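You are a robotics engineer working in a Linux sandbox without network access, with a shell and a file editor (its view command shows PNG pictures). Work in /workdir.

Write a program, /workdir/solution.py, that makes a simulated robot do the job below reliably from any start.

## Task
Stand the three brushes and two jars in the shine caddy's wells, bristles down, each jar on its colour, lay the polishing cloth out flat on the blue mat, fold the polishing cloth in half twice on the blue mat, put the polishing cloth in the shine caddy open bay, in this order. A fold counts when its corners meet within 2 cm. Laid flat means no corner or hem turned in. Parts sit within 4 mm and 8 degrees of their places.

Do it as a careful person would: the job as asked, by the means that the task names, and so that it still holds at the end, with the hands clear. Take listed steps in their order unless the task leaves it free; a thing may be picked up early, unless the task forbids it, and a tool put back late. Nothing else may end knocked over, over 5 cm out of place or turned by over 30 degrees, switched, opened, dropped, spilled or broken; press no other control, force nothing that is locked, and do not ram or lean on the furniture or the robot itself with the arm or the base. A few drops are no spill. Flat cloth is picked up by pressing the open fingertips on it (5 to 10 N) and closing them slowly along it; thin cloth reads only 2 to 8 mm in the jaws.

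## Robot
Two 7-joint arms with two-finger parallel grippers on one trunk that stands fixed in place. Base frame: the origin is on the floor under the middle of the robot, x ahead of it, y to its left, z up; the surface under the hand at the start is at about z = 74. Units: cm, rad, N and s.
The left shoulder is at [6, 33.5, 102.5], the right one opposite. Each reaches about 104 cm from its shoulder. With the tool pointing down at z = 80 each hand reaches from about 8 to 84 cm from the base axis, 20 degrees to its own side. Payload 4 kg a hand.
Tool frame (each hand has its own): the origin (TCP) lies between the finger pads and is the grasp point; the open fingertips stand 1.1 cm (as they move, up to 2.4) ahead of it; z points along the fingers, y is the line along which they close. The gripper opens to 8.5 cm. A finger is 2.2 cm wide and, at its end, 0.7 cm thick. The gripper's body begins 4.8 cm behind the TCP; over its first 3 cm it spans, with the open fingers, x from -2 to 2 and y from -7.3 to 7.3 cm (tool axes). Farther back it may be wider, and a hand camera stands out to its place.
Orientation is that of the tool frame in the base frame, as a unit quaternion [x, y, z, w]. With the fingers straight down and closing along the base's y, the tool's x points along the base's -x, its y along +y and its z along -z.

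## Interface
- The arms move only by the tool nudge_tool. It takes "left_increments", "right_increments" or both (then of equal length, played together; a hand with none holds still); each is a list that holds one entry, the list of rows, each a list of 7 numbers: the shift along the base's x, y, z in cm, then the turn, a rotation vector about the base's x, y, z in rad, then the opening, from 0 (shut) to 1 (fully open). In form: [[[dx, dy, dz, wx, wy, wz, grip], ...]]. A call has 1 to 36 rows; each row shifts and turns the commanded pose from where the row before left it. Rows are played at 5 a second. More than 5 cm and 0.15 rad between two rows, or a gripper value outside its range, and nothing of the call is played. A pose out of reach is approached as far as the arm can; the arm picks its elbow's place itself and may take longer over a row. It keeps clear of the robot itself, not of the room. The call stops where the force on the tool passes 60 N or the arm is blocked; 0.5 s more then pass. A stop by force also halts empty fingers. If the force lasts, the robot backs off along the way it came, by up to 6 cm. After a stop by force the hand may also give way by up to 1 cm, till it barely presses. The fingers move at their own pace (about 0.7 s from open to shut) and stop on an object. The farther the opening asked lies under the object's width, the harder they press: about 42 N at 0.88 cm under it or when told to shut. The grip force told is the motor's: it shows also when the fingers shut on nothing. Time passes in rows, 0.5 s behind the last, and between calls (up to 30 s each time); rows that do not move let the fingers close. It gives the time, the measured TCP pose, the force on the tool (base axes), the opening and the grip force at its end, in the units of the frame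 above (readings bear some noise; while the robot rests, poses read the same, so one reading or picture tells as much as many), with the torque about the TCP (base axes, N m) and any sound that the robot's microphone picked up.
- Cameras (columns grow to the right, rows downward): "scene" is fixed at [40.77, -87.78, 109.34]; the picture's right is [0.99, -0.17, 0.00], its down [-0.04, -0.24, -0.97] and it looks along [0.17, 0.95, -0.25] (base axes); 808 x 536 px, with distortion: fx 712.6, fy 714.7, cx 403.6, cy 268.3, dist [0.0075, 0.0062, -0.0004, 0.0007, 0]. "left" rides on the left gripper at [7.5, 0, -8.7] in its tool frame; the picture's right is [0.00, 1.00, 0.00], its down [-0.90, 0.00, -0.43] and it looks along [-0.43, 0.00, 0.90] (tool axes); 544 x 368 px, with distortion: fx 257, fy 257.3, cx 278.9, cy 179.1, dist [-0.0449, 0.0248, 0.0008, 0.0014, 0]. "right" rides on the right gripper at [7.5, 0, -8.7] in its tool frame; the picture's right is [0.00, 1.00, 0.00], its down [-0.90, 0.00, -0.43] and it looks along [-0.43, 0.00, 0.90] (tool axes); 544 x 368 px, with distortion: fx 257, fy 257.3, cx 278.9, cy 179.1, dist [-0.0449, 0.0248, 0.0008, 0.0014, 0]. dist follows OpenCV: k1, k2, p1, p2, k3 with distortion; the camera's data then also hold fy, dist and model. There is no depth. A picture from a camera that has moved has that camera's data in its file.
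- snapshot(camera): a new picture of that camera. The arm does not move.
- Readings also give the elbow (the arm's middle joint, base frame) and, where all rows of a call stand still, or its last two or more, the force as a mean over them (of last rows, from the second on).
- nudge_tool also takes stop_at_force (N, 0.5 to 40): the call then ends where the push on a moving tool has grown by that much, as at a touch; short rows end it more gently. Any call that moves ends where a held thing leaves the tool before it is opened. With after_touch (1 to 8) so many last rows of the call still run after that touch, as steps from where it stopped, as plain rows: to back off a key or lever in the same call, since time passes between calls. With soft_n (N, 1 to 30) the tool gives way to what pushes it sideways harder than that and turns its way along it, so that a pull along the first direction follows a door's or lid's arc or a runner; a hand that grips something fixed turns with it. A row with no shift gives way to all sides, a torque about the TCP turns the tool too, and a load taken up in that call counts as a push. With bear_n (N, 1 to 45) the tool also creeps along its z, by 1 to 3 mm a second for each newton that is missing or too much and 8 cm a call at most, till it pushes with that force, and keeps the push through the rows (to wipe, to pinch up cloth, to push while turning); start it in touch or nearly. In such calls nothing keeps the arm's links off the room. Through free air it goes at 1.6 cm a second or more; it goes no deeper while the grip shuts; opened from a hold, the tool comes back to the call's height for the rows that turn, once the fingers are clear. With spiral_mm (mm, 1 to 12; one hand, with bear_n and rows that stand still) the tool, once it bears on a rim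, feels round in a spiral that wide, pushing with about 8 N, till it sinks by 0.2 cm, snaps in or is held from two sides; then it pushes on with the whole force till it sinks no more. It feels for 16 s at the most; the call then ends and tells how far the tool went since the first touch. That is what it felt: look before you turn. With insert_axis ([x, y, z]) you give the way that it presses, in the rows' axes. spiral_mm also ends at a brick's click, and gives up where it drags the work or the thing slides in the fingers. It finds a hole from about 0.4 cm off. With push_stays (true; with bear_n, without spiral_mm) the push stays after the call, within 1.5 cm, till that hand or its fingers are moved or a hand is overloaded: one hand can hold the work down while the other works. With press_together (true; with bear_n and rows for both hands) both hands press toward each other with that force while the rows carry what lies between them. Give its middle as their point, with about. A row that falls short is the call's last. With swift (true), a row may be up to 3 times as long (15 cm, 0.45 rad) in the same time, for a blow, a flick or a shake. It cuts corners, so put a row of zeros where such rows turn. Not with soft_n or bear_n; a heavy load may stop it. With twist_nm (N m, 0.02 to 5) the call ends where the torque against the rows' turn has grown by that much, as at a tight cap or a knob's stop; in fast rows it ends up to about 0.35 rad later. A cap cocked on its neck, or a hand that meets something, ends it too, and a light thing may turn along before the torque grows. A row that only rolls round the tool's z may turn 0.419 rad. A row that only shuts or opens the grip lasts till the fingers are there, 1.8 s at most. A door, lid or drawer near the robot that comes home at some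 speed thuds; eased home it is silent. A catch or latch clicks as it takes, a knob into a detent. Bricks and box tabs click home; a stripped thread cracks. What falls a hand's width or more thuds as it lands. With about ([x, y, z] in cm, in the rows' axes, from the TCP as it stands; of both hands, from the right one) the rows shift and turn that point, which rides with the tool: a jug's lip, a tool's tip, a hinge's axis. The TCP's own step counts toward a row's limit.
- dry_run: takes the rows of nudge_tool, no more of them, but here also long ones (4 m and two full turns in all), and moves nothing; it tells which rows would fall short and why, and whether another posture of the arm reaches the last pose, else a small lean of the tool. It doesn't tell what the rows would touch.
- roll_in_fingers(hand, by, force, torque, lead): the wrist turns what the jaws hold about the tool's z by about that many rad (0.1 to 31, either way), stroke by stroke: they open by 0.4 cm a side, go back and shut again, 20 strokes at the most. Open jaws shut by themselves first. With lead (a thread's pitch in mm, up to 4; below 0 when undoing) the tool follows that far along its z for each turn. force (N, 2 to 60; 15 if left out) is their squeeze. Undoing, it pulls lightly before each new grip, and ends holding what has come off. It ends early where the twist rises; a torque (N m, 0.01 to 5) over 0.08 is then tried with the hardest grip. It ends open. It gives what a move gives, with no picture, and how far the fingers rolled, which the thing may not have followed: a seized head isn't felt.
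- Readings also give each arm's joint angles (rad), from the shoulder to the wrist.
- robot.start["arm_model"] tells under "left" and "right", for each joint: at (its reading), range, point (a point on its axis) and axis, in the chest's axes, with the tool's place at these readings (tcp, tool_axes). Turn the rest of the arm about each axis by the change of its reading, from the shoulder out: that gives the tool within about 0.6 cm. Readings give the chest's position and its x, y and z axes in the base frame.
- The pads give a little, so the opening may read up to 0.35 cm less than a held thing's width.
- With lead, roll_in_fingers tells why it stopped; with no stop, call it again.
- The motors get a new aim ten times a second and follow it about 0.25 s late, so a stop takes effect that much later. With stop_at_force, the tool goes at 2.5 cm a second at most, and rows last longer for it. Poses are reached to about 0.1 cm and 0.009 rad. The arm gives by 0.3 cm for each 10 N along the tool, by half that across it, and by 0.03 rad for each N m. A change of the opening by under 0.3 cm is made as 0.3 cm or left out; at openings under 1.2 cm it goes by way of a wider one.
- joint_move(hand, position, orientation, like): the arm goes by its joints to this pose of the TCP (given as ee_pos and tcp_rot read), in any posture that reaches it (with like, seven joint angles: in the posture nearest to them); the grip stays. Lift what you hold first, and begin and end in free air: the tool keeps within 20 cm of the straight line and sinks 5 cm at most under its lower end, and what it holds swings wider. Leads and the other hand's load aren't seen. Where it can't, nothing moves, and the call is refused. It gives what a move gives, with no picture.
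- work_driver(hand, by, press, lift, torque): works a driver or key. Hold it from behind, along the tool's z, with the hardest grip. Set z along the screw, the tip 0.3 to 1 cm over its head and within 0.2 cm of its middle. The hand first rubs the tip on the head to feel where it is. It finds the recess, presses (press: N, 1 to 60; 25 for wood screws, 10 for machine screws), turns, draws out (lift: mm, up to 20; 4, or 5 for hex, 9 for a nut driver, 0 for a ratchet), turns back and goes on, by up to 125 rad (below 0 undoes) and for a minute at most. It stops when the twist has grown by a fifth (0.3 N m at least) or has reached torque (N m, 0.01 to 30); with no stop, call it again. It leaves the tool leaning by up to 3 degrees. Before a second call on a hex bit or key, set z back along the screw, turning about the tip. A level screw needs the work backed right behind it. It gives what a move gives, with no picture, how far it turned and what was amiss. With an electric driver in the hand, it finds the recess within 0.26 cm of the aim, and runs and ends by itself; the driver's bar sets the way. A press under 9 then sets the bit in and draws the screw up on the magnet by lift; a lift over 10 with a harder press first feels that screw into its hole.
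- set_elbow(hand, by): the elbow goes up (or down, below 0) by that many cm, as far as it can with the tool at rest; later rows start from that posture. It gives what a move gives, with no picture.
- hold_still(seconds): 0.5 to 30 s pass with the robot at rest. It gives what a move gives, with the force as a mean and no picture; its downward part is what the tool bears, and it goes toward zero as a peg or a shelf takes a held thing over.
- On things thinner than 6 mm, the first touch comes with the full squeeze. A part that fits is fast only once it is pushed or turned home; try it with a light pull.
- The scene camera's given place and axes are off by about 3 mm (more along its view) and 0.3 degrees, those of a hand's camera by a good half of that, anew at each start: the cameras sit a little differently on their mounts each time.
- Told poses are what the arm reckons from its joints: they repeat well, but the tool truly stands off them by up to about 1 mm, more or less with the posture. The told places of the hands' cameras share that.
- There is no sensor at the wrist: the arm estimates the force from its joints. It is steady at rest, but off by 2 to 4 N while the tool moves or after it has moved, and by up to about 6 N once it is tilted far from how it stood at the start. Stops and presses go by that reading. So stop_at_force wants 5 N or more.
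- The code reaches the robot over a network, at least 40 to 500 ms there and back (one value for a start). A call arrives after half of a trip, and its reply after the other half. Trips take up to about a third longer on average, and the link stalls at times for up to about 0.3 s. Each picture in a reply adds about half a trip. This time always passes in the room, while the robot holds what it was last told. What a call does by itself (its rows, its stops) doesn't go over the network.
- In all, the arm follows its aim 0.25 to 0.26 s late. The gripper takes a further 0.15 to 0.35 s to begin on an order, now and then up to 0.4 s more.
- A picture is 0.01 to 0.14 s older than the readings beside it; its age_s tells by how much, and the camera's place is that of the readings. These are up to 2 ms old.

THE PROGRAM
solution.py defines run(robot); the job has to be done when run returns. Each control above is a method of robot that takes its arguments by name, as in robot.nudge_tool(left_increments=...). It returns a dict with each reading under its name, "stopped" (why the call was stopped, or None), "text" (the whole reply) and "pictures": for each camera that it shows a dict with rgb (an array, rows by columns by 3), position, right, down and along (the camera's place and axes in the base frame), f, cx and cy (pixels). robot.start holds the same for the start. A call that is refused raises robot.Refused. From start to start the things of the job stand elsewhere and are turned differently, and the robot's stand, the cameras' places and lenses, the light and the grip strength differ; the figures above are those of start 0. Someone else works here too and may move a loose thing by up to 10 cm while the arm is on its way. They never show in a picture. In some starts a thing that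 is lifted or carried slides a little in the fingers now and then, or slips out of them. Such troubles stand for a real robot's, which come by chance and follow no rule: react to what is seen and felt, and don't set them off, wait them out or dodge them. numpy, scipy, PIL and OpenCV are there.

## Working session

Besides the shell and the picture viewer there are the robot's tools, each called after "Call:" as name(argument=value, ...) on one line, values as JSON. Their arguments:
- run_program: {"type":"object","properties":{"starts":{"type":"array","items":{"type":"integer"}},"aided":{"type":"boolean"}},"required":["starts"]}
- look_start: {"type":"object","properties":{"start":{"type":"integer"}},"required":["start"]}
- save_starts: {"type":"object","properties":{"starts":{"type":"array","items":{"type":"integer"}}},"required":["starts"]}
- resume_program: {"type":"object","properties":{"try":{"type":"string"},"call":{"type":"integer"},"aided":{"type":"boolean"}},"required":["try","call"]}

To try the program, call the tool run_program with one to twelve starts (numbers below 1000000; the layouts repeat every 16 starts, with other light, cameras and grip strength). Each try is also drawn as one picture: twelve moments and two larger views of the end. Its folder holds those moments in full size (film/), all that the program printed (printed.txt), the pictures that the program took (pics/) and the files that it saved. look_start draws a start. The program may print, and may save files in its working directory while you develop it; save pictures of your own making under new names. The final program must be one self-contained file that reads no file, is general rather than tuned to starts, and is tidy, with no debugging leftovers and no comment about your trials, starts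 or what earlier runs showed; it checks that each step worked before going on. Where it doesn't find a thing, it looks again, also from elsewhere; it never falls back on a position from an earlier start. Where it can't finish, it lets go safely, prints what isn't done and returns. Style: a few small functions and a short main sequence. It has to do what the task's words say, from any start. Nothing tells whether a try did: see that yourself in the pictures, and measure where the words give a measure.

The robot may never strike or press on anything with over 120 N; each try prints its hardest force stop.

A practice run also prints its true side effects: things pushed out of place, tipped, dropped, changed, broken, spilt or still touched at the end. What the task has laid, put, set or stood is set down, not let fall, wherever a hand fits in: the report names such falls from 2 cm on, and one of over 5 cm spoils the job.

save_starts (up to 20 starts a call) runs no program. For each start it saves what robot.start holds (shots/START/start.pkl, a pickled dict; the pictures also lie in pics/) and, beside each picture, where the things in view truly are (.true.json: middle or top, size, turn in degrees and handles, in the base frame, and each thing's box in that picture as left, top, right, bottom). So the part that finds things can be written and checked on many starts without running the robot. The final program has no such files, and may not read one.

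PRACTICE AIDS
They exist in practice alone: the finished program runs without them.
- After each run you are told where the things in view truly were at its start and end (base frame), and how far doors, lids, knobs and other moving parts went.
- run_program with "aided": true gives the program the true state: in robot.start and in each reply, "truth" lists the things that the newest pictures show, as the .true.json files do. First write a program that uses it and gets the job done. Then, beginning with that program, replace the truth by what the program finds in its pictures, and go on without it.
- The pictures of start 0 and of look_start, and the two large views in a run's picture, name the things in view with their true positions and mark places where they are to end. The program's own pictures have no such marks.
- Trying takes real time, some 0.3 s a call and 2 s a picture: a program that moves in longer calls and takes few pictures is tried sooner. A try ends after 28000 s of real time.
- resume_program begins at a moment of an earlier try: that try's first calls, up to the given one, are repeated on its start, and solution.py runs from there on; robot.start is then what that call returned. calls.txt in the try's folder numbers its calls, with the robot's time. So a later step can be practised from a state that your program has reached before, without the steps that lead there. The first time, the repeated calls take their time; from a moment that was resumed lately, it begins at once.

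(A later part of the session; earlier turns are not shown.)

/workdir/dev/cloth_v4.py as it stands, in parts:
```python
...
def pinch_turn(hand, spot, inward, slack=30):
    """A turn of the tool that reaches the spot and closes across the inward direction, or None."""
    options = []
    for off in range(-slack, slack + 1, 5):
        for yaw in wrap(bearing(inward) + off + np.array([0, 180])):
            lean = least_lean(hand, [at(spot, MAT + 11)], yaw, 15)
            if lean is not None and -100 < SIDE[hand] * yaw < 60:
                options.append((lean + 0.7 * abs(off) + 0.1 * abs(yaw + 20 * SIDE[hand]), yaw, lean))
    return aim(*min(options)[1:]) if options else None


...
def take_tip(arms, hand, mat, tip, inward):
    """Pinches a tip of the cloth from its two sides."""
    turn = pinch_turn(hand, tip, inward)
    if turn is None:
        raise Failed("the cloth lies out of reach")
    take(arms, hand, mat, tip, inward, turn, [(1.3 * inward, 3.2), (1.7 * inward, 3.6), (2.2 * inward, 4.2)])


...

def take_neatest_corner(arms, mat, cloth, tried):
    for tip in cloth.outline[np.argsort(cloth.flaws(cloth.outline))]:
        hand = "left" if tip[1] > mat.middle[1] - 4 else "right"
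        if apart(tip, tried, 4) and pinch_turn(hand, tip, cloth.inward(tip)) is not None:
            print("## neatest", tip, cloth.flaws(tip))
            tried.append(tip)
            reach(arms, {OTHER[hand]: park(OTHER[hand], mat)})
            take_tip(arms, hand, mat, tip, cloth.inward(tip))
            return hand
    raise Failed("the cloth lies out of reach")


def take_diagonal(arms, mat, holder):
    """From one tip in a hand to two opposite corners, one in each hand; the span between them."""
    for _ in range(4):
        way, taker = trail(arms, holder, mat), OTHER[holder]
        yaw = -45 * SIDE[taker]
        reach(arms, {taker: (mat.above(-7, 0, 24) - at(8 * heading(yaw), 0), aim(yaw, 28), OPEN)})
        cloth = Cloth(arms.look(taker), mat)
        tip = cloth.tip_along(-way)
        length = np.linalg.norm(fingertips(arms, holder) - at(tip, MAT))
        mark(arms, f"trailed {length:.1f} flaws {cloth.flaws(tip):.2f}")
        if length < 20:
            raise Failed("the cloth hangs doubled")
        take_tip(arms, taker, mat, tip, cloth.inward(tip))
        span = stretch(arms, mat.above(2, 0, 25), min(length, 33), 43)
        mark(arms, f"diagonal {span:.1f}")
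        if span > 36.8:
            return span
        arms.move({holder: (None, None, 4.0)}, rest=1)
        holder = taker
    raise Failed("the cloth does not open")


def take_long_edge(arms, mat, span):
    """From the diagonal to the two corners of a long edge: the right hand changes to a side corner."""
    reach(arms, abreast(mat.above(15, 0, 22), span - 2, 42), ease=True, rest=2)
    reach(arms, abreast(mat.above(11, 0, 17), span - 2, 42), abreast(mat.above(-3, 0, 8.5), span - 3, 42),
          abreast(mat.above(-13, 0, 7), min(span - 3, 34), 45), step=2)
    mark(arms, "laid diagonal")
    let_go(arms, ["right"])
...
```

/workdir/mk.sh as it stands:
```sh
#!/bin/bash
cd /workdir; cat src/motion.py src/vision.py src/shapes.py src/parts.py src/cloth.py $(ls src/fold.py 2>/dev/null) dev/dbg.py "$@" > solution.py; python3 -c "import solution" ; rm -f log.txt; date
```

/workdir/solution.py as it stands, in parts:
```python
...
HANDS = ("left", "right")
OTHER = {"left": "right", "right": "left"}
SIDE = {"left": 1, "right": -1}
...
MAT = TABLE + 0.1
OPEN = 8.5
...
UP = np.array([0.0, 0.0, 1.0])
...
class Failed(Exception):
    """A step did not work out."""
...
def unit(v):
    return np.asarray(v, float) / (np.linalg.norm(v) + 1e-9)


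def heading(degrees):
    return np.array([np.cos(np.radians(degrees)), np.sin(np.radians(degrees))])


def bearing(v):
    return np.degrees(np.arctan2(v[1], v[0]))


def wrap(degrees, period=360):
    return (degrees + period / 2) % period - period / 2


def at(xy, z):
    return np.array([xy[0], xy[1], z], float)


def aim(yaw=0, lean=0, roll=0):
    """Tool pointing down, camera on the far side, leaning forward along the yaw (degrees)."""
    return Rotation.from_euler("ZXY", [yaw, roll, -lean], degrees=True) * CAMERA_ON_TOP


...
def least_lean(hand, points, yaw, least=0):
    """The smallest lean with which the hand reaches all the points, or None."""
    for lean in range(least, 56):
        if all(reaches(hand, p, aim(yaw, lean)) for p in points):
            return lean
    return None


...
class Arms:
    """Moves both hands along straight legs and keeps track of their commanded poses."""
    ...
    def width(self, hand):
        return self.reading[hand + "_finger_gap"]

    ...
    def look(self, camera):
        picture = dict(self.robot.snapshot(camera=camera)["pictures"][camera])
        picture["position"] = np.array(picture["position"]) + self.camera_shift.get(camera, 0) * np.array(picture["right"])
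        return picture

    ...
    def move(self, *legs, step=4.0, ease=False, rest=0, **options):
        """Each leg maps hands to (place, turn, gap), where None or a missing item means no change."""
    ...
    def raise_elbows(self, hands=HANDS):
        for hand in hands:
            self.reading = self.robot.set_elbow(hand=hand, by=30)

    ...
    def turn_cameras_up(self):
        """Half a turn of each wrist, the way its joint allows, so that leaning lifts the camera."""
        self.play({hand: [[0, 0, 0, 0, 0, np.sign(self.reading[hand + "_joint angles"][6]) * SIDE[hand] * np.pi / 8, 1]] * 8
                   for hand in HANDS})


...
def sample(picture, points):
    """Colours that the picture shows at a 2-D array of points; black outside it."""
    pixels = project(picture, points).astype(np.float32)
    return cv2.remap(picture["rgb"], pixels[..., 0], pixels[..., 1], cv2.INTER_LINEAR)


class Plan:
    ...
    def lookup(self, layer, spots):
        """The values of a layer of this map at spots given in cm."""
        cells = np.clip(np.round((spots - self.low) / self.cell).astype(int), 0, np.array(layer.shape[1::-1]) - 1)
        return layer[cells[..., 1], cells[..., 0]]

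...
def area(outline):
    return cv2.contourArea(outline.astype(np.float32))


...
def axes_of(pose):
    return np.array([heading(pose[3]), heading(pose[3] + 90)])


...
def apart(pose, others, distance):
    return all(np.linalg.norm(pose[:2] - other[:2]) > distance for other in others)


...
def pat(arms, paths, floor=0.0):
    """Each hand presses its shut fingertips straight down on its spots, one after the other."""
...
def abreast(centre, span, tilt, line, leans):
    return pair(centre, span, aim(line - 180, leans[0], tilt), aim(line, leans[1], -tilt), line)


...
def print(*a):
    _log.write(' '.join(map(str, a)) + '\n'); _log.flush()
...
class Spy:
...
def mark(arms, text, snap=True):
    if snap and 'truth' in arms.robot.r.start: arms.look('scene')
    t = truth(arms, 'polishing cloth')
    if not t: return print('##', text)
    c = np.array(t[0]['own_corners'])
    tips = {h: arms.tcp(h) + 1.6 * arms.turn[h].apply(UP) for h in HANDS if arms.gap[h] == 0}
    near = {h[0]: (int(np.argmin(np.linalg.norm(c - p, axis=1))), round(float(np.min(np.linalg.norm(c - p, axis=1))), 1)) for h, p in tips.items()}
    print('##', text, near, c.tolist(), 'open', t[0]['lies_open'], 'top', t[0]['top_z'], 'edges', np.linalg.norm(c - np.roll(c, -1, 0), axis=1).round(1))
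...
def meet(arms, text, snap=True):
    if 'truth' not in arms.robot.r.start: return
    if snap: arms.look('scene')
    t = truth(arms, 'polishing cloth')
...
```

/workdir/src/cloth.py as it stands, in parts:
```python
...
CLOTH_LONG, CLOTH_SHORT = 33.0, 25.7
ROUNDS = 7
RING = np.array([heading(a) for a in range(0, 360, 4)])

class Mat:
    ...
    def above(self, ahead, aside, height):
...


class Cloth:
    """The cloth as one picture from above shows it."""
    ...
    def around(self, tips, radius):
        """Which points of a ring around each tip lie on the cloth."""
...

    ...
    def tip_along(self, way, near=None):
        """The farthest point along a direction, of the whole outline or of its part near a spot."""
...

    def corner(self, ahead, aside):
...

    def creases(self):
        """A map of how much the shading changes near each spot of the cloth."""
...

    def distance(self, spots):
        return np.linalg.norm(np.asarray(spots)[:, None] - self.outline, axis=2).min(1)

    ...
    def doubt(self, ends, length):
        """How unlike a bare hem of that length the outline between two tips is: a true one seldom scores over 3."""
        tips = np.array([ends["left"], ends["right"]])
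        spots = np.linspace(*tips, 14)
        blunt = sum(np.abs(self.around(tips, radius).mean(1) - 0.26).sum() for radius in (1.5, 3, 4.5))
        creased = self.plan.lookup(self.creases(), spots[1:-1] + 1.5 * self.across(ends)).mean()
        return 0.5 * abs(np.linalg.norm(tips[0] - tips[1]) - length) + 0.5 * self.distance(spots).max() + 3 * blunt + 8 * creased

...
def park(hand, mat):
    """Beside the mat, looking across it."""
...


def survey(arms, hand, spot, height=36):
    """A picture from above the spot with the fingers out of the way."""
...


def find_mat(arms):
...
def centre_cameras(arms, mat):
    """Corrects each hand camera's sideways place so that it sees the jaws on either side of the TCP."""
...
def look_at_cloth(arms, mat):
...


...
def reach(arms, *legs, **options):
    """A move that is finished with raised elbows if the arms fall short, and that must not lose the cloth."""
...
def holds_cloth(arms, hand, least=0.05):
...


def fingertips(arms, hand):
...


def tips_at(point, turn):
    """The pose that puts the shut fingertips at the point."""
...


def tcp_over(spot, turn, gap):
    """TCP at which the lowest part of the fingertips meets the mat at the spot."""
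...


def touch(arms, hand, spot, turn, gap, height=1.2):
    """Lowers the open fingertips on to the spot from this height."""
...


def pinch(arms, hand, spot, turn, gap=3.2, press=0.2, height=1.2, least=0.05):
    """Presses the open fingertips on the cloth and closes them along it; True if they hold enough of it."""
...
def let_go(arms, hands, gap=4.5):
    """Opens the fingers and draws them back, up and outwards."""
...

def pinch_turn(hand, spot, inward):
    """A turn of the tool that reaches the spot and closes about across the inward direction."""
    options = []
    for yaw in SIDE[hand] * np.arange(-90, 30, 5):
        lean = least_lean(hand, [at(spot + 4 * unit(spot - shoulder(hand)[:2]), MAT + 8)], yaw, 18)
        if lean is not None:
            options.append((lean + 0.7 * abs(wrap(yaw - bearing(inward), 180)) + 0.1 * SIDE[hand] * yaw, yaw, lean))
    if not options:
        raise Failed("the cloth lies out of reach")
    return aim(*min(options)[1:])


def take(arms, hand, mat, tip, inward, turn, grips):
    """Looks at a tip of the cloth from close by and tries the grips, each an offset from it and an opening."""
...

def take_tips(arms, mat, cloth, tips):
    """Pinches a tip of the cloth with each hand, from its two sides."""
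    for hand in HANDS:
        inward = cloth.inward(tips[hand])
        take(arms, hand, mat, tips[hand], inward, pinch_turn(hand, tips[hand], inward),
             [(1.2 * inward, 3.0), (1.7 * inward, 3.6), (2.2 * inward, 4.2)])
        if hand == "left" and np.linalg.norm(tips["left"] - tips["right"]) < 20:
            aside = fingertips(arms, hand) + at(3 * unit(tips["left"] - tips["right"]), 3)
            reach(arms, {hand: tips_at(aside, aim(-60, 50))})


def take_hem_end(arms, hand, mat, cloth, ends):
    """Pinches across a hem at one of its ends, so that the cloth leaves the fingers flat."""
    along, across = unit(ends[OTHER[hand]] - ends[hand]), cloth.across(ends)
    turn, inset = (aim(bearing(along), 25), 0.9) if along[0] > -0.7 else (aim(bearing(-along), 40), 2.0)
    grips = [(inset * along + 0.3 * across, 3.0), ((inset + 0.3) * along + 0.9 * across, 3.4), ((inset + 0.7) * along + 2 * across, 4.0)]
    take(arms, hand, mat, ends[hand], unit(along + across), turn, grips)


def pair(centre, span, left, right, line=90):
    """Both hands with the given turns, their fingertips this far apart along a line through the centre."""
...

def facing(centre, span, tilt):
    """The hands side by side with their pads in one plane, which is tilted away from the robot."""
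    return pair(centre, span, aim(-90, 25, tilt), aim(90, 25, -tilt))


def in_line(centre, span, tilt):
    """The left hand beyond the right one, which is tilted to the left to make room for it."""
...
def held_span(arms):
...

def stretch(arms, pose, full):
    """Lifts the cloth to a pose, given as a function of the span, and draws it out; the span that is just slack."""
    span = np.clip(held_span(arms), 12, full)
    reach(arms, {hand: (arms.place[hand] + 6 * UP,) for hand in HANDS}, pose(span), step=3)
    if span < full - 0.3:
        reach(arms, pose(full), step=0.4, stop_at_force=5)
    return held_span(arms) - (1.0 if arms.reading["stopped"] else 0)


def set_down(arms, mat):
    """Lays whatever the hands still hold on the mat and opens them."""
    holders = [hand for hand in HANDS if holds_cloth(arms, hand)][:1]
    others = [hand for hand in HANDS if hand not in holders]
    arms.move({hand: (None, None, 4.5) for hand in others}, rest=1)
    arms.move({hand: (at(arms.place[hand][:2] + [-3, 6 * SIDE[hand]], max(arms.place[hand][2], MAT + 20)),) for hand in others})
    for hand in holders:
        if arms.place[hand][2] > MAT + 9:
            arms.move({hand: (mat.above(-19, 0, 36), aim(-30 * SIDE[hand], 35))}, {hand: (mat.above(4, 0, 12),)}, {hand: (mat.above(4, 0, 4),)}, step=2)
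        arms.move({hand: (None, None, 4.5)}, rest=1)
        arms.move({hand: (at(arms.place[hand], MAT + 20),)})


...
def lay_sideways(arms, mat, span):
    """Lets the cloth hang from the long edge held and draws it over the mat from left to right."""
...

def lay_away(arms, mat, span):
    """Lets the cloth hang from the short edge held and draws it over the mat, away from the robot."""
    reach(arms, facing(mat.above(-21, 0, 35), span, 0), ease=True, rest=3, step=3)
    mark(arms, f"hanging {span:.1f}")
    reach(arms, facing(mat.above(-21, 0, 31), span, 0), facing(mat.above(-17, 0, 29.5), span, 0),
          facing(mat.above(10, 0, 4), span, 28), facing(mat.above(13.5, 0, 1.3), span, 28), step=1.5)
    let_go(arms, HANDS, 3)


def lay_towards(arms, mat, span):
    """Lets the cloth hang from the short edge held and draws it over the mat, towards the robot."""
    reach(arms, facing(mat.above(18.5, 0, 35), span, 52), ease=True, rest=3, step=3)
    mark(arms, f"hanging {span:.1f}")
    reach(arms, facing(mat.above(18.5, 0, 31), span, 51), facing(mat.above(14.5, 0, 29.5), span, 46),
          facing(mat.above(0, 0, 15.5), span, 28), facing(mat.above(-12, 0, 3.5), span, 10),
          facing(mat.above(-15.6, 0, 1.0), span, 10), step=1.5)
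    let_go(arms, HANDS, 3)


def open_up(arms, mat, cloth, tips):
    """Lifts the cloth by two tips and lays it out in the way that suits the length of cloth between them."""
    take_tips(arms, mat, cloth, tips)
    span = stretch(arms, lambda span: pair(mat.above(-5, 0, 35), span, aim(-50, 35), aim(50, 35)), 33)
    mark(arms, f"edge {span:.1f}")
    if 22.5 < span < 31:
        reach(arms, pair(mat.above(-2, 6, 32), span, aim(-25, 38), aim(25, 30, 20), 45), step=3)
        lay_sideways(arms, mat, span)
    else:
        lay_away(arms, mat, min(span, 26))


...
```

View /workdir/v/a.png

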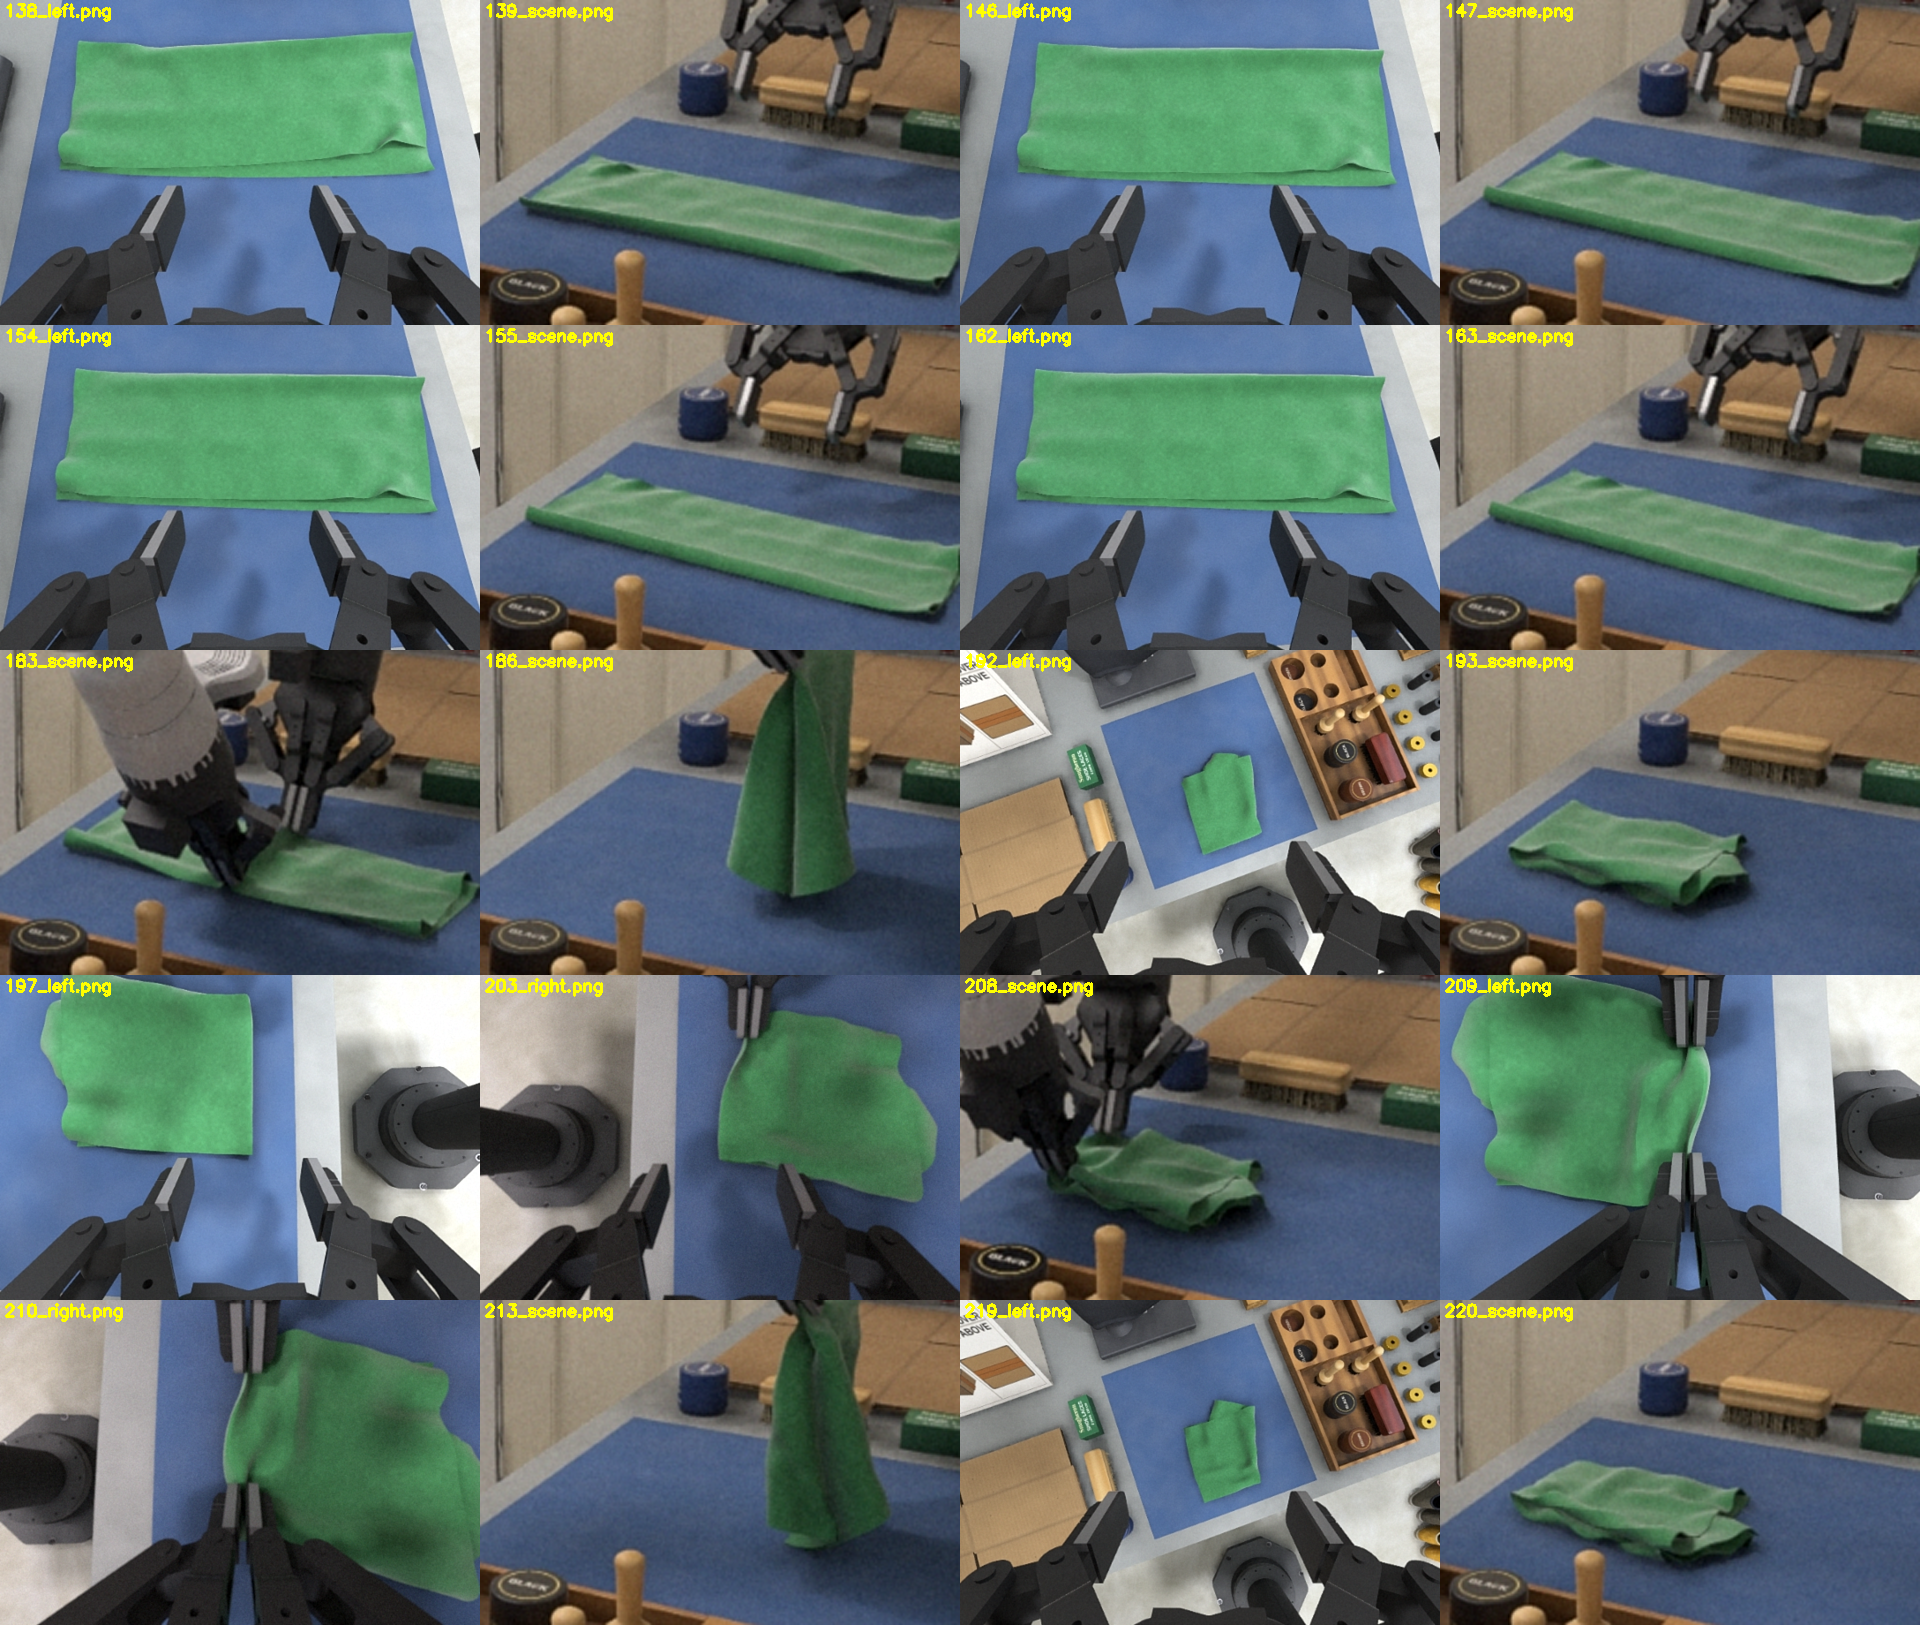

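```bash
cd /workdir && python3 - <<'EOF'
s=open('src/cloth.py').read()
# corner flaws
s=s.replace('''    def distance(self, spots):''','''    def bluntness(self, tips):
        """How far the outline at each tip is from that of a square corner."""
        return sum(np.abs(self.around(tips, radius).mean(-1) - 0.26) for radius in (1.5, 3, 4.5))

    def distance(self, spots):''')
s=s.replace('''        blunt = sum(np.abs(self.around(tips, radius).mean(1) - 0.26).sum() for radius in (1.5, 3, 4.5))
''','''        blunt = self.bluntness(tips).sum()
''')
s=s.replace("ROUNDS = 7\n","ROUNDS = 9\n")
s=s.replace("for yaw in SIDE[hand] * np.arange(-90, 30, 5):","for yaw in SIDE[hand] * np.arange(-95, 60, 5):")
s=s.replace("+ 0.1 * SIDE[hand] * yaw, yaw, lean))","+ 0.1 * abs(yaw + 20 * SIDE[hand]), yaw, lean))")
a=s.index('def take_tips'); b=s.index('def take_hem_end')
s=s[:a]+'''def take_tip(arms, hand, mat, cloth, tip):
    """Pinches a tip of the cloth from its two sides."""
    inward = cloth.inward(tip)
    arms.raise_elbows([hand])
    take(arms, hand, mat, tip, inward, pinch_turn(hand, tip, inward), [(1.3 * inward, 3.2), (1.7 * inward, 3.6), (2.2 * inward, 4.2)])


'''+s[b:]
s=s.replace('''def facing(centre, span, tilt):
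    """The hands side by side with their pads in one plane, which is tilted away from the robot."""
    return pair(centre, span, aim(-90, 25, tilt), aim(90, 25, -tilt))
''','''def abreast(centre, span, lean, toe_in=25):
    """The hands side by side, leaning away from the robot."""
    return pair(centre, span, aim(-toe_in, lean), aim(toe_in, lean))


def facing(centre, span, tilt, lean=25, line=90):
    """The hands side by side with their pads in one plane, which is tilted away from the robot."""
    return pair(centre, span, aim(line - 180, lean, tilt), aim(line, lean, -tilt), line)
''')
s=s.replace('''def set_down(arms, mat):''','''def pat(arms, paths, floor=MAT):
    """Each hand presses its shut fingertips straight down on its spots, one after the other."""
    turns = {hand: aim(0, least_lean(hand, [at(spot, MAT + 8) for spot in spots], 0, 5) or 50) for hand, spots in paths.items()}

    def over(index, height):
        return {hand: (tcp_over(spots[index], turns[hand], 0) + (floor - MAT + height) * UP, turns[hand], 0.1)
                for hand, spots in paths.items()}

    reach(arms, over(0, 8))
    count = len(next(iter(paths.values())))
    reach(arms, *[over(index, height) for index in range(count) for height in (2.2, -0.1, -0.1, 2.2)], over(-1, 8), step=0.9)


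def set_down(arms, mat):''')
a=s.index('def lay_away'); b=s.index('def lay_towards')
s=s[:a]+s[b:]
a=s.index('def open_up'); 
s=s[:a]+'''def take_neatest_corner(arms, mat, cloth, tried):
    """Pinches the tip that looks most like a lone corner and has not been tried; the hand that holds it."""
    tips = cloth.outline[::3]
    flaws = cloth.bluntness(tips) + cloth.plan.lookup(cloth.creases(), tips) + 0.1 * (tips[:, 0] - mat.middle[0] - 14).clip(0)
    tip = next((tip for tip in tips[np.argsort(flaws)] if apart(tip, tried, 4)), tips[0])
    tried.append(tip)
    hand = "left" if tip[1] > mat.middle[1] - 4 else "right"
    reach(arms, {OTHER[hand]: park(OTHER[hand], mat)})
    take_tip(arms, hand, mat, cloth, tip)
    return hand


def trail(arms, hand, mat):
    """Lets the cloth hang from one hand and draws it over the mat, so that its lowest corner trails; the way drawn."""
    side = SIDE[hand]
    reach(arms, {hand: (at(arms.place[hand], max(arms.place[hand][2], MAT + 17)),), OTHER[hand]: park(OTHER[hand], mat)})
    reach(arms, {hand: (mat.above(-13, -8 * side, 45), aim(-45 * side, 45))}, ease=True, rest=4)
    reach(arms, {hand: (mat.above(-8, -5 * side, 38),)}, {hand: (mat.above(16, 9 * side, 16), aim(-40 * side, 42))}, step=2)
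    return unit([29, 17 * side])


def take_diagonal(arms, mat, holder):
    """From one tip in a hand to two opposite corners, one in each hand; the span between them."""
    for _ in range(4):
        way, taker = trail(arms, holder, mat), OTHER[holder]
        yaw = -45 * SIDE[taker]
        reach(arms, {taker: (mat.above(-7, 0, 24) - at(8 * heading(yaw), 0), aim(yaw, 28), OPEN)})
        cloth = Cloth(arms.look(taker), mat)
        tip = cloth.tip_along(-way)
        length = np.linalg.norm(fingertips(arms, holder) - at(tip, MAT))
        mark(arms, f"trailed {length:.1f}")
        take_tip(arms, taker, mat, cloth, tip)
        span = stretch(arms, lambda span: abreast(mat.above(2, 0, 25), span, 40), 43)
        mark(arms, f"diagonal {span:.1f}")
        if span > 34.8:
            break
        arms.move({holder: (None, None, 4.0)}, rest=1)
        holder = taker
    else:
        raise Failed("the cloth does not open")
    return span


def take_short_edge(arms, mat, span):
    """Lays the cloth down from its diagonal and moves one hand to the corner that is nearer to the other hand."""
    reach(arms, abreast(mat.above(15, 0, 22), span - 1, 42), ease=True, rest=2)
    reach(arms, abreast(mat.above(11, 0, 17), span - 1, 42), abreast(mat.above(-3, 0, 7), span - 2, 42),
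          abreast(mat.above(-13, 0, 3), min(span - 2, 33), 45), step=2)
    mark(arms, "laid diagonal")
    tip = max((Cloth(arms.look(hand), mat).corner(1, 0) for hand in HANDS), key=lambda tip: tip[0])
    free = "right" if tip[1] > mat.middle[1] else "left"
    let_go(arms, [free])
    cloth = Cloth(survey(arms, free, mat.middle + [0, 3 * SIDE[free]], 26), mat)
    take_tip(arms, free, mat, cloth, cloth.tip_along(heading(0), tip))
    mark(arms, "took corner")


def open_up(arms, mat, cloth, tried):
    """Works the hands to the ends of a short edge and draws the cloth over the mat, away from the robot."""
    take_short_edge(arms, mat, take_diagonal(arms, mat, take_neatest_corner(arms, mat, cloth, tried)))
    span = stretch(arms, lambda span: abreast(mat.above(-6, 0, 36), span, 40), 33, 18)
    mark(arms, f"edge {span:.1f}")
    reach(arms, abreast(mat.above(-19, 0, 35), span, 20), ease=True, rest=4)
    reach(arms, abreast(mat.above(-19, 0, 31.5), span, 20), abreast(mat.above(-15, 0, 30), span, 20),
          abreast(mat.above(-2, 0, 18), span, 35, 15), abreast(mat.above(11, 0, 5.5), span, 35, 0),
          abreast(mat.above(14.5, 0, 1.8), span, 38, 0), step=1.5)
    let_go(arms, HANDS)


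def lay_by_near_hem(arms, mat, cloth, ends):
    for hand in HANDS:
        take_hem_end(arms, hand, mat, cloth, ends)
    mark(arms, f"took near {held_span(arms):.1f}")
    lay_towards(arms, mat, stretch(arms, lambda span: facing(mat.above(-5, 0, 36), span, 20), CLOTH_SHORT - 4.7))


def lay_by_side_hem(arms, mat, cloth, ends):
    reach(arms, {"left": park("left", mat)})
    take_hem_end(arms, "right", mat, cloth, ends)
    reach(arms, {"right": tips_at(fingertips(arms, "right") + [0, 0, 3.5], aim(0, 25, 40))})
    take_hem_end(arms, "left", mat, cloth, ends)
    mark(arms, f"took side {held_span(arms):.1f}")
    lay_sideways(arms, mat, stretch(arms, lambda span: in_line(mat.above(0, 6, 28), span, 40), CLOTH_LONG - 4.2))


def lies_flat(cloth, mat, slack=1.0):
    """Whether the outline is that of the whole cloth, with straight sides and all corners, lengthwise on the mat."""
    frame = cloth.frame()
    sides = np.linalg.norm(frame - np.roll(frame, -1, 0), axis=1)
    dents = cloth.distance(np.vstack(np.linspace(frame, np.roll(frame, -1, 0), 12)[2:-2]))
    beyond = np.abs(frame - mat.middle) - [18.5, mat.left - mat.middle[1]]
    if slack == 1: print("## flat?", frame.mean(0).round(1), sides.round(1), cloth.distance(frame).round(1), dents.max().round(1), beyond.max().round(1), round(area(cloth.outline)))
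    return (np.all(sides > np.array([CLOTH_LONG, CLOTH_SHORT] * 2) - slack * np.array([1.4, 0.9] * 2)) and beyond.max() < 1.0
            and cloth.distance(frame).max() < 1.2 * slack and dents.max() < 0.8 * slack
            and area(cloth.outline) > (1 - 0.06 * slack) * CLOTH_LONG * CLOTH_SHORT)


def press_corners(arms, cloth):
    frame = cloth.frame()
    paths = [[corner + depth * unit(np.sign(frame.mean(0) - corner)) for depth in (3.6, 2.2, 0.8)] for corner in frame]
    pat(arms, {"left": paths[0], "right": paths[3]})
    pat(arms, {"left": paths[1], "right": paths[2]})


def best_hem(cloth, mat, stale):
    """The name and the ends of the barest hem within reach, leaving out the stale ones."""
    ends = {"near": {"left": cloth.corner(-1, 1), "right": cloth.corner(-1, -1)},
            "left": {"left": cloth.corner(1, 1), "right": cloth.corner(-1, 1)},
            "right": {"left": cloth.corner(1, -1), "right": cloth.corner(-1, -1)}}
    doubts = {name: cloth.doubt(tips, CLOTH_SHORT - 0.4 if name == "near" else CLOTH_LONG - 0.5) for name, tips in ends.items()}
    print("## doubts", *np.round(list(doubts.values()), 1), stale)
    bare = [name for name, tips in ends.items() if name not in stale and doubts[name] < 4.2 and tips["right"][0] < mat.middle[0] - 5
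            and abs(wrap(bearing(tips["left"] - tips["right"]) - 90 * (name == "near"))) < 35]
    name = min(bare, key=doubts.get, default=None)
    return name, ends.get(name)


def spread(arms, mat):
    """Lifts and lays out the cloth until it lies flat with its long sides pointing away from the robot."""
    tried, stale, hem, before = [], [], None, 0
    for _ in range(ROUNDS):
        try:
            cloth = look_at_cloth(arms, mat)
            mark(arms, "look")
            if lies_flat(cloth, mat, 2.2):
                print("## STEP pat"); lies_flat(cloth, mat)
                press_corners(arms, cloth)
                cloth = look_at_cloth(arms, mat)
                mark(arms, "look")
            if lies_flat(cloth, mat):
                print("## STEP flat")
                return cloth
            share = area(cloth.outline) / (CLOTH_LONG * CLOTH_SHORT)
            stale = [] if not hem or share > before + 0.05 else [hem] + stale * (share < 0.88)
            (hem, ends), before = best_hem(cloth, mat, stale), share
            print(f"## STEP {hem}")
            arms.raise_elbows()
            if hem:
                (lay_by_near_hem if hem == "near" else lay_by_side_hem)(arms, mat, cloth, ends)
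            else:
                open_up(arms, mat, cloth, tried)
        except Failed as trouble:
            print("## trouble", trouble)
            set_down(arms, mat)
    cloth = look_at_cloth(arms, mat); mark(arms, "look"); lies_flat(cloth, mat)
    raise Failed("the cloth could not be laid flat")
'''
s=s.replace('''def stretch(arms, pose, full):
    """Lifts the cloth to a pose, given as a function of the span, and draws it out; the span that is just slack."""
    span = np.clip(held_span(arms), 12, full)''','''def stretch(arms, pose, full, slack=33):
    """Lifts the cloth to a pose, given as a function of the span, and draws it out; the span that is just slack."""
    span = np.clip(held_span(arms), 12, min(full, slack))''')
open('src/cloth.py','w').write(s)
EOF
cat > src/fold.py <<'EOF'


# ---------------------------------------------------------------- folding the cloth and putting it away

def show_box(cloth, what):
    frame = cloth.frame()
    sides = np.linalg.norm(frame - np.roll(frame, -1, 0), axis=1)
    print("## box", what, frame.mean(0).round(1), sides.round(1), cloth.distance(frame).round(1), np.round(sorted(cv2.minAreaRect(cloth.outline.astype(np.float32))[1]), 1), round(area(cloth.outline)))


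def fold_lengthwise(arms, mat, cloth):
    """Lifts the flat cloth by the middles of its short edges and lays it down doubled, the crease on the right."""
    far_left, near_left, near_right, far_right = cloth.frame() + [0, 0.25]
    far, near = (far_left + far_right) / 2, (near_left + near_right) / 2
    along = unit(far - near)
    reach(arms, {"left": park("left", mat)})
    for hand, spot, lean in (("right", near + 0.9 * along, 25), ("left", far - 2.4 * along, 38)):
        turn = aim(bearing(along), lean)
        over = tcp_over(spot, turn, 3.2)
        arms.raise_elbows([hand])
        reach(arms, {hand: (over + [-2, 5 * SIDE[hand], 10], turn, 3.2)}, {hand: (over + 3 * UP,)})
        if not any(pinch(arms, hand, spot, turn, 3.2, press, least=0.145) for press in (0.25, 0.4)):
            raise Failed("the cloth's edge could not be pinched")
        if hand == "right":
            reach(arms, {hand: tips_at(fingertips(arms, hand) + 0.5 * UP, aim(0, 25, 25))})
    span = held_span(arms)

    def line(aside, height):
        return pair(mat.above(-0.7, aside, height), span, aim(0, 40), aim(0, 25, 25), 0)

    reach(arms, line(0, 14), step=2)
    reach(arms, line(9, 14), ease=True, rest=4, step=1.5)
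    meet(arms, "hang1")
    reach(arms, line(8, 11.5), line(4, 9.6), line(-1.5, 4.6), line(-4.5, 2.2), line(-6, 1.3), step=1.5)
    arms.move({hand: (None, None, 2.5) for hand in HANDS}, rest=1)
    reach(arms, {hand: (arms.place[hand] + [0, -1, 4],) for hand in HANDS},
          {hand: (arms.place[hand] + [-4, 12 * SIDE[hand], 12],) for hand in HANDS})


def rim_near(cloth, spot, outward, half=1.5):
    """The point of the outline that lies level with the spot."""
    depth, aside = ((cloth.rims - spot) @ axes_of([0, 0, 0, bearing(outward)]).T).T
    depth = depth[(np.abs(aside) < half) & (np.abs(depth) < 3)]
    if not len(depth):
        raise Failed("the cloth's edge is not where it was")
    return spot + np.median(depth) * outward


def best_path(gains, cost):
    """The column to take in each row so that the gains less the costs of changing column are greatest."""
    columns = np.arange(gains.shape[1])
    total, steps = gains[0], []
    for row in gains[1:]:
        options = total - cost * np.abs(columns[:, None] - columns)
        steps.append(options.argmax(1))
        total = row + options.max(1)
    path = [total.argmax()]
    for step in steps[::-1]:
        path.insert(0, step[path[0]])
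    return path


def look_at_hems(arms, mat, cloth):
    """The doubled cloth from close by, points along its left outline and how far inside them the upper hem shows."""
    far_left, near_left = cloth.frame()[:2]
    turn = aim(bearing(far_left - near_left) - 90, 38)
    reach(arms, {"left": (tcp_over((far_left + near_left) / 2, turn, 6) + [0, 3, 6], turn, 7)})
    picture = arms.look("left")
    cloth = Cloth(picture, mat, MAT + 0.2)
    far_left, near_left = cloth.frame()[:2]
    along, outward = axes_of([0, 0, 0, bearing(far_left - near_left)])
    spots = np.array([rim_near(cloth, spot, outward, 0.3) for spot in np.linspace(near_left + along, far_left - along, 61)])
    depths = np.arange(-0.5, 3.5, 0.05)
    grid = (spots[:, None, None] + np.linspace(-0.25, 0.25, 5)[:, None, None] * along - depths[:, None] * outward).reshape(305, -1, 2)
    shade = np.log(sample(picture, np.dstack([grid, 0 * grid[..., 0] + MAT + 0.25]))[..., 1] + 10.0).reshape(61, 5, -1).mean(1)
    gains = (np.roll(shade, -2, 1) - np.roll(shade, 2, 1)).clip(0, 0.15) * ((depths > 0.22) & (depths < 3.3)) + 0.035 * (np.abs(depths) < 0.01)
    depths = depths[best_path(gains, 0.006)]
    print("## hems", depths[[0, 3, 15, 30, 45, 57, 60]].round(2)); meet(arms, "hems")
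    return cloth, spots, depths


def slide(arms, spot, shift):
    """Slides the uppermost layer of the cloth along with a fingertip."""
    turn = aim(-45, least_lean("left", [at(spot + [3, -3], MAT + 8)], -45, 15) or 50)
    reach(arms, {"left": (tcp_over(spot, turn, 0.1) + 5 * UP, turn, 0.1)})
    touch(arms, "left", spot, turn, 0.1, 2)
    place = arms.place["left"] + at(shift, -0.1)
    reach(arms, {"left": (place,)}, step=0.4, rest=1)
    reach(arms, {"left": (place + 5 * UP,)})


def match_hems(arms, mat, cloth):
    """Smooths the upper layer's corners out to the lower ones; the cloth and the width of the lower layer's bare strip."""
    cloth, spots, depths = look_at_hems(arms, mat, cloth)
    outward = heading(bearing(spots[-1] - spots[0]) + 90)
    short = [(spots[index], depths[end]) for index, end in ((2, 0), (-3, -1)) if depths[end] > 1.0]
    for spot, depth in short:
        slide(arms, spot - (depth + 1.5) * outward, min(depth - 0.3, 2.0) * outward)
    if short:
        cloth, spots, depths = look_at_hems(arms, mat, cloth)
    return cloth, np.median(depths[26:35])


def take_both_hems(arms, hem, inward, strip):
    """Raises a ridge in the lower layer's bare strip, then pinches it farther in, where the upper layer lies over it."""
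    turn = aim(bearing(inward), 28)
    reach(arms, {"left": (tcp_over(hem, turn, 3.4) + 4 * UP, turn, 3.4)})
    for inset in (0.15, 0.35, 0.55):
        touch(arms, "left", hem + inset * inward, turn, 3.4, 2)
        place = arms.place["left"]
        arms.move({"left": (place - 0.25 * UP,)}, {"left": (None, None, 1.3)}, {"left": ()}, {"left": (place + 0.25 * UP,)},
                  {"left": (place + at((strip + 0.4) * inward, 0.25),)}, {"left": (None, None, 0)}, rest=1, step=0.6)
        print("## w l", arms.width("left"))
        if holds_cloth(arms, "left", 0.145):
            return arms.move({"left": (arms.place["left"] + 0.4 * UP,)})
        arms.move({"left": (None, None, 3.4)}, {"left": (place + 2 * UP,)})
    raise Failed("the hems could not be pinched")


def lay_packet(arms, place, yaw):
    """Lets the cloth hang from the crease held and draws it towards the robot until the crease lies at the place."""
    span = held_span(arms)

    def pose(ahead, height, tilt):
        return facing(place + at(ahead * heading(yaw), height), span, tilt, 32, yaw + 90)

    start = (fingertips(arms, "left") + fingertips(arms, "right")) / 2
    reach(arms, facing(at(start + [6 * (start[0] < 63), 0, 0], place[2] + 19.5), span, 15, 32), step=2)
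    reach(arms, pose(16.5, 19.5, 25), ease=True, rest=4, step=2)
    meet(arms, "hang")
    reach(arms, pose(16, 15, 25), pose(12.5, 13.2, 25), pose(5, 5.5, 20), pose(1.8, 2.6, 10), pose(0, 1.5, 10), step=1.5)
    arms.move({hand: (None, None, 2.6) for hand in HANDS}, rest=1)
    reach(arms, {hand: (arms.place[hand] + [-0.5, 0, 5],) for hand in HANDS},
          {hand: (arms.place[hand] + [-4, 6 * SIDE[hand], 14],) for hand in HANDS})


def fold_crosswise(arms, mat, cloth, strip):
    """Lifts the doubled cloth by its middle line and lays it down in four, the new crease towards the robot."""
    frame = cloth.frame()
    leftward = heading(bearing(frame[:2].sum(0) * 0 + frame[0] + frame[3] - frame[1] - frame[2]) + 90)
    hem, crease = (rim_near(cloth, frame.mean(0) + 6.4 * side * leftward, side * leftward) for side in (1, -1))
    arms.raise_elbows()
    take_both_hems(arms, hem, -leftward, strip)
    turn, spot = aim(bearing(leftward), 38), crease + 0.8 * leftward
    reach(arms, {"right": (tcp_over(spot, turn, 3.2) + [0, -4, 6], turn, 3.2)})
    show_box(Cloth(arms.look("right"), mat), "hand pinched")
    if not any(pinch(arms, "right", spot, turn, 3.2, press, 2.5, least=0.145) for press in (0.25, 0.4)):
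        raise Failed("the crease could not be pinched")
    meet(arms, "took2")
    lay_packet(arms, mat.above(-13.5, 0, 0), 0)


def press_stack(arms, cloth, floor):
    """Pats down the corner of the folded cloth at which its four corners lie."""
    far_left, near_left = cloth.frame()[:2]
    axes = axes_of([0, 0, 0, bearing(far_left - near_left)])
    pat(arms, {"left": [far_left - inset @ axes for inset in np.array([(3.6, 3.4), (1.2, 3.4), (3.6, 1.3), (1.2, 1.3)])]}, floor + 0.4)


def take_crease(arms, hand, crease, inward, turn):
    """Pins all layers with one fingertip and sweeps their crease up against it with the other."""
    touch(arms, hand, crease + 0.5 * inward, turn, 3, 3)
    place = arms.place[hand] - 0.2 * UP
    arms.move(*[{hand: (place + at((3 - gap) / 2 * inward, 0), None, gap)} for gap in np.linspace(3, 1.4, 4)],
              {hand: (place + at(1.25 * inward, 0), None, 0)}, rest=2)
    print("## w", hand[0], arms.width(hand))
    reach(arms, {hand: (arms.place[hand] + 0.5 * UP,)})


def take_packet(arms, mat, cloth):
    """Takes the folded cloth by the two ends of its near crease."""
    near_left, near_right = cloth.frame()[1:3]
    leftward = unit(near_left - near_right)
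    inward = heading(bearing(leftward) - 90)
    spots = {"left": near_left - 1.3 * leftward, "right": near_right + 1.3 * leftward}
    turns = {hand: aim(bearing(-SIDE[hand] * leftward), 30, 6 * SIDE[hand]) for hand in HANDS}
    reach(arms, {hand: (tcp_over(spots[hand], turns[hand], 6) + at(3 * SIDE[hand] * leftward, 5), turns[hand], 6) for hand in HANDS})
    arms.raise_elbows()
    for hand in HANDS:
        take_crease(arms, hand, rim_near(Cloth(arms.look(hand), mat, MAT + 0.7), spots[hand], -inward), inward, turns[hand])
EOF
sed -i 's/frame\[:2\].sum(0) \* 0 + //' src/fold.py
cat > dev/u3.py <<'EOF'
def see(arms, mat, name):
    cloth = look_at_cloth(arms, mat); mark(arms, 'look'); print('## STEP', name); meet(arms, name, False); show_box(cloth, name)
    return cloth
def run(robot):
    arms = Arms(Spy(robot))
    arms.turn_cameras_up()
    arms.move({'right': ([50, -38, 102], aim(30, 30))})
    try:
        mat = find_mat(arms)
        print('## mat', mat.middle, mat.left)
        centre_cameras(arms, mat)
        fold_lengthwise(arms, mat, spread(arms, mat))
        cloth = see(arms, mat, 'f1')
        fold_crosswise(arms, mat, *match_hems(arms, mat, cloth))
        press_stack(arms, see(arms, mat, 'f2'), MAT)
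        take_packet(arms, mat, see(arms, mat, 'f2p'))
        lay_packet(arms, mat.above(-13, 0, 0), 0)
        press_stack(arms, see(arms, mat, 'f3'), MAT)
        see(arms, mat, 'f3p')
    except Failed as trouble:
        print('## FAILED', trouble)
EOF
sed -i 's/^ROUNDS = 9/ROUNDS = 6/' src/cloth.py; ./mk.sh dev/u3.py; python3 -m pyflakes solution.py 2>/dev/null | head
```

```text
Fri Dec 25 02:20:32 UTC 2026
```

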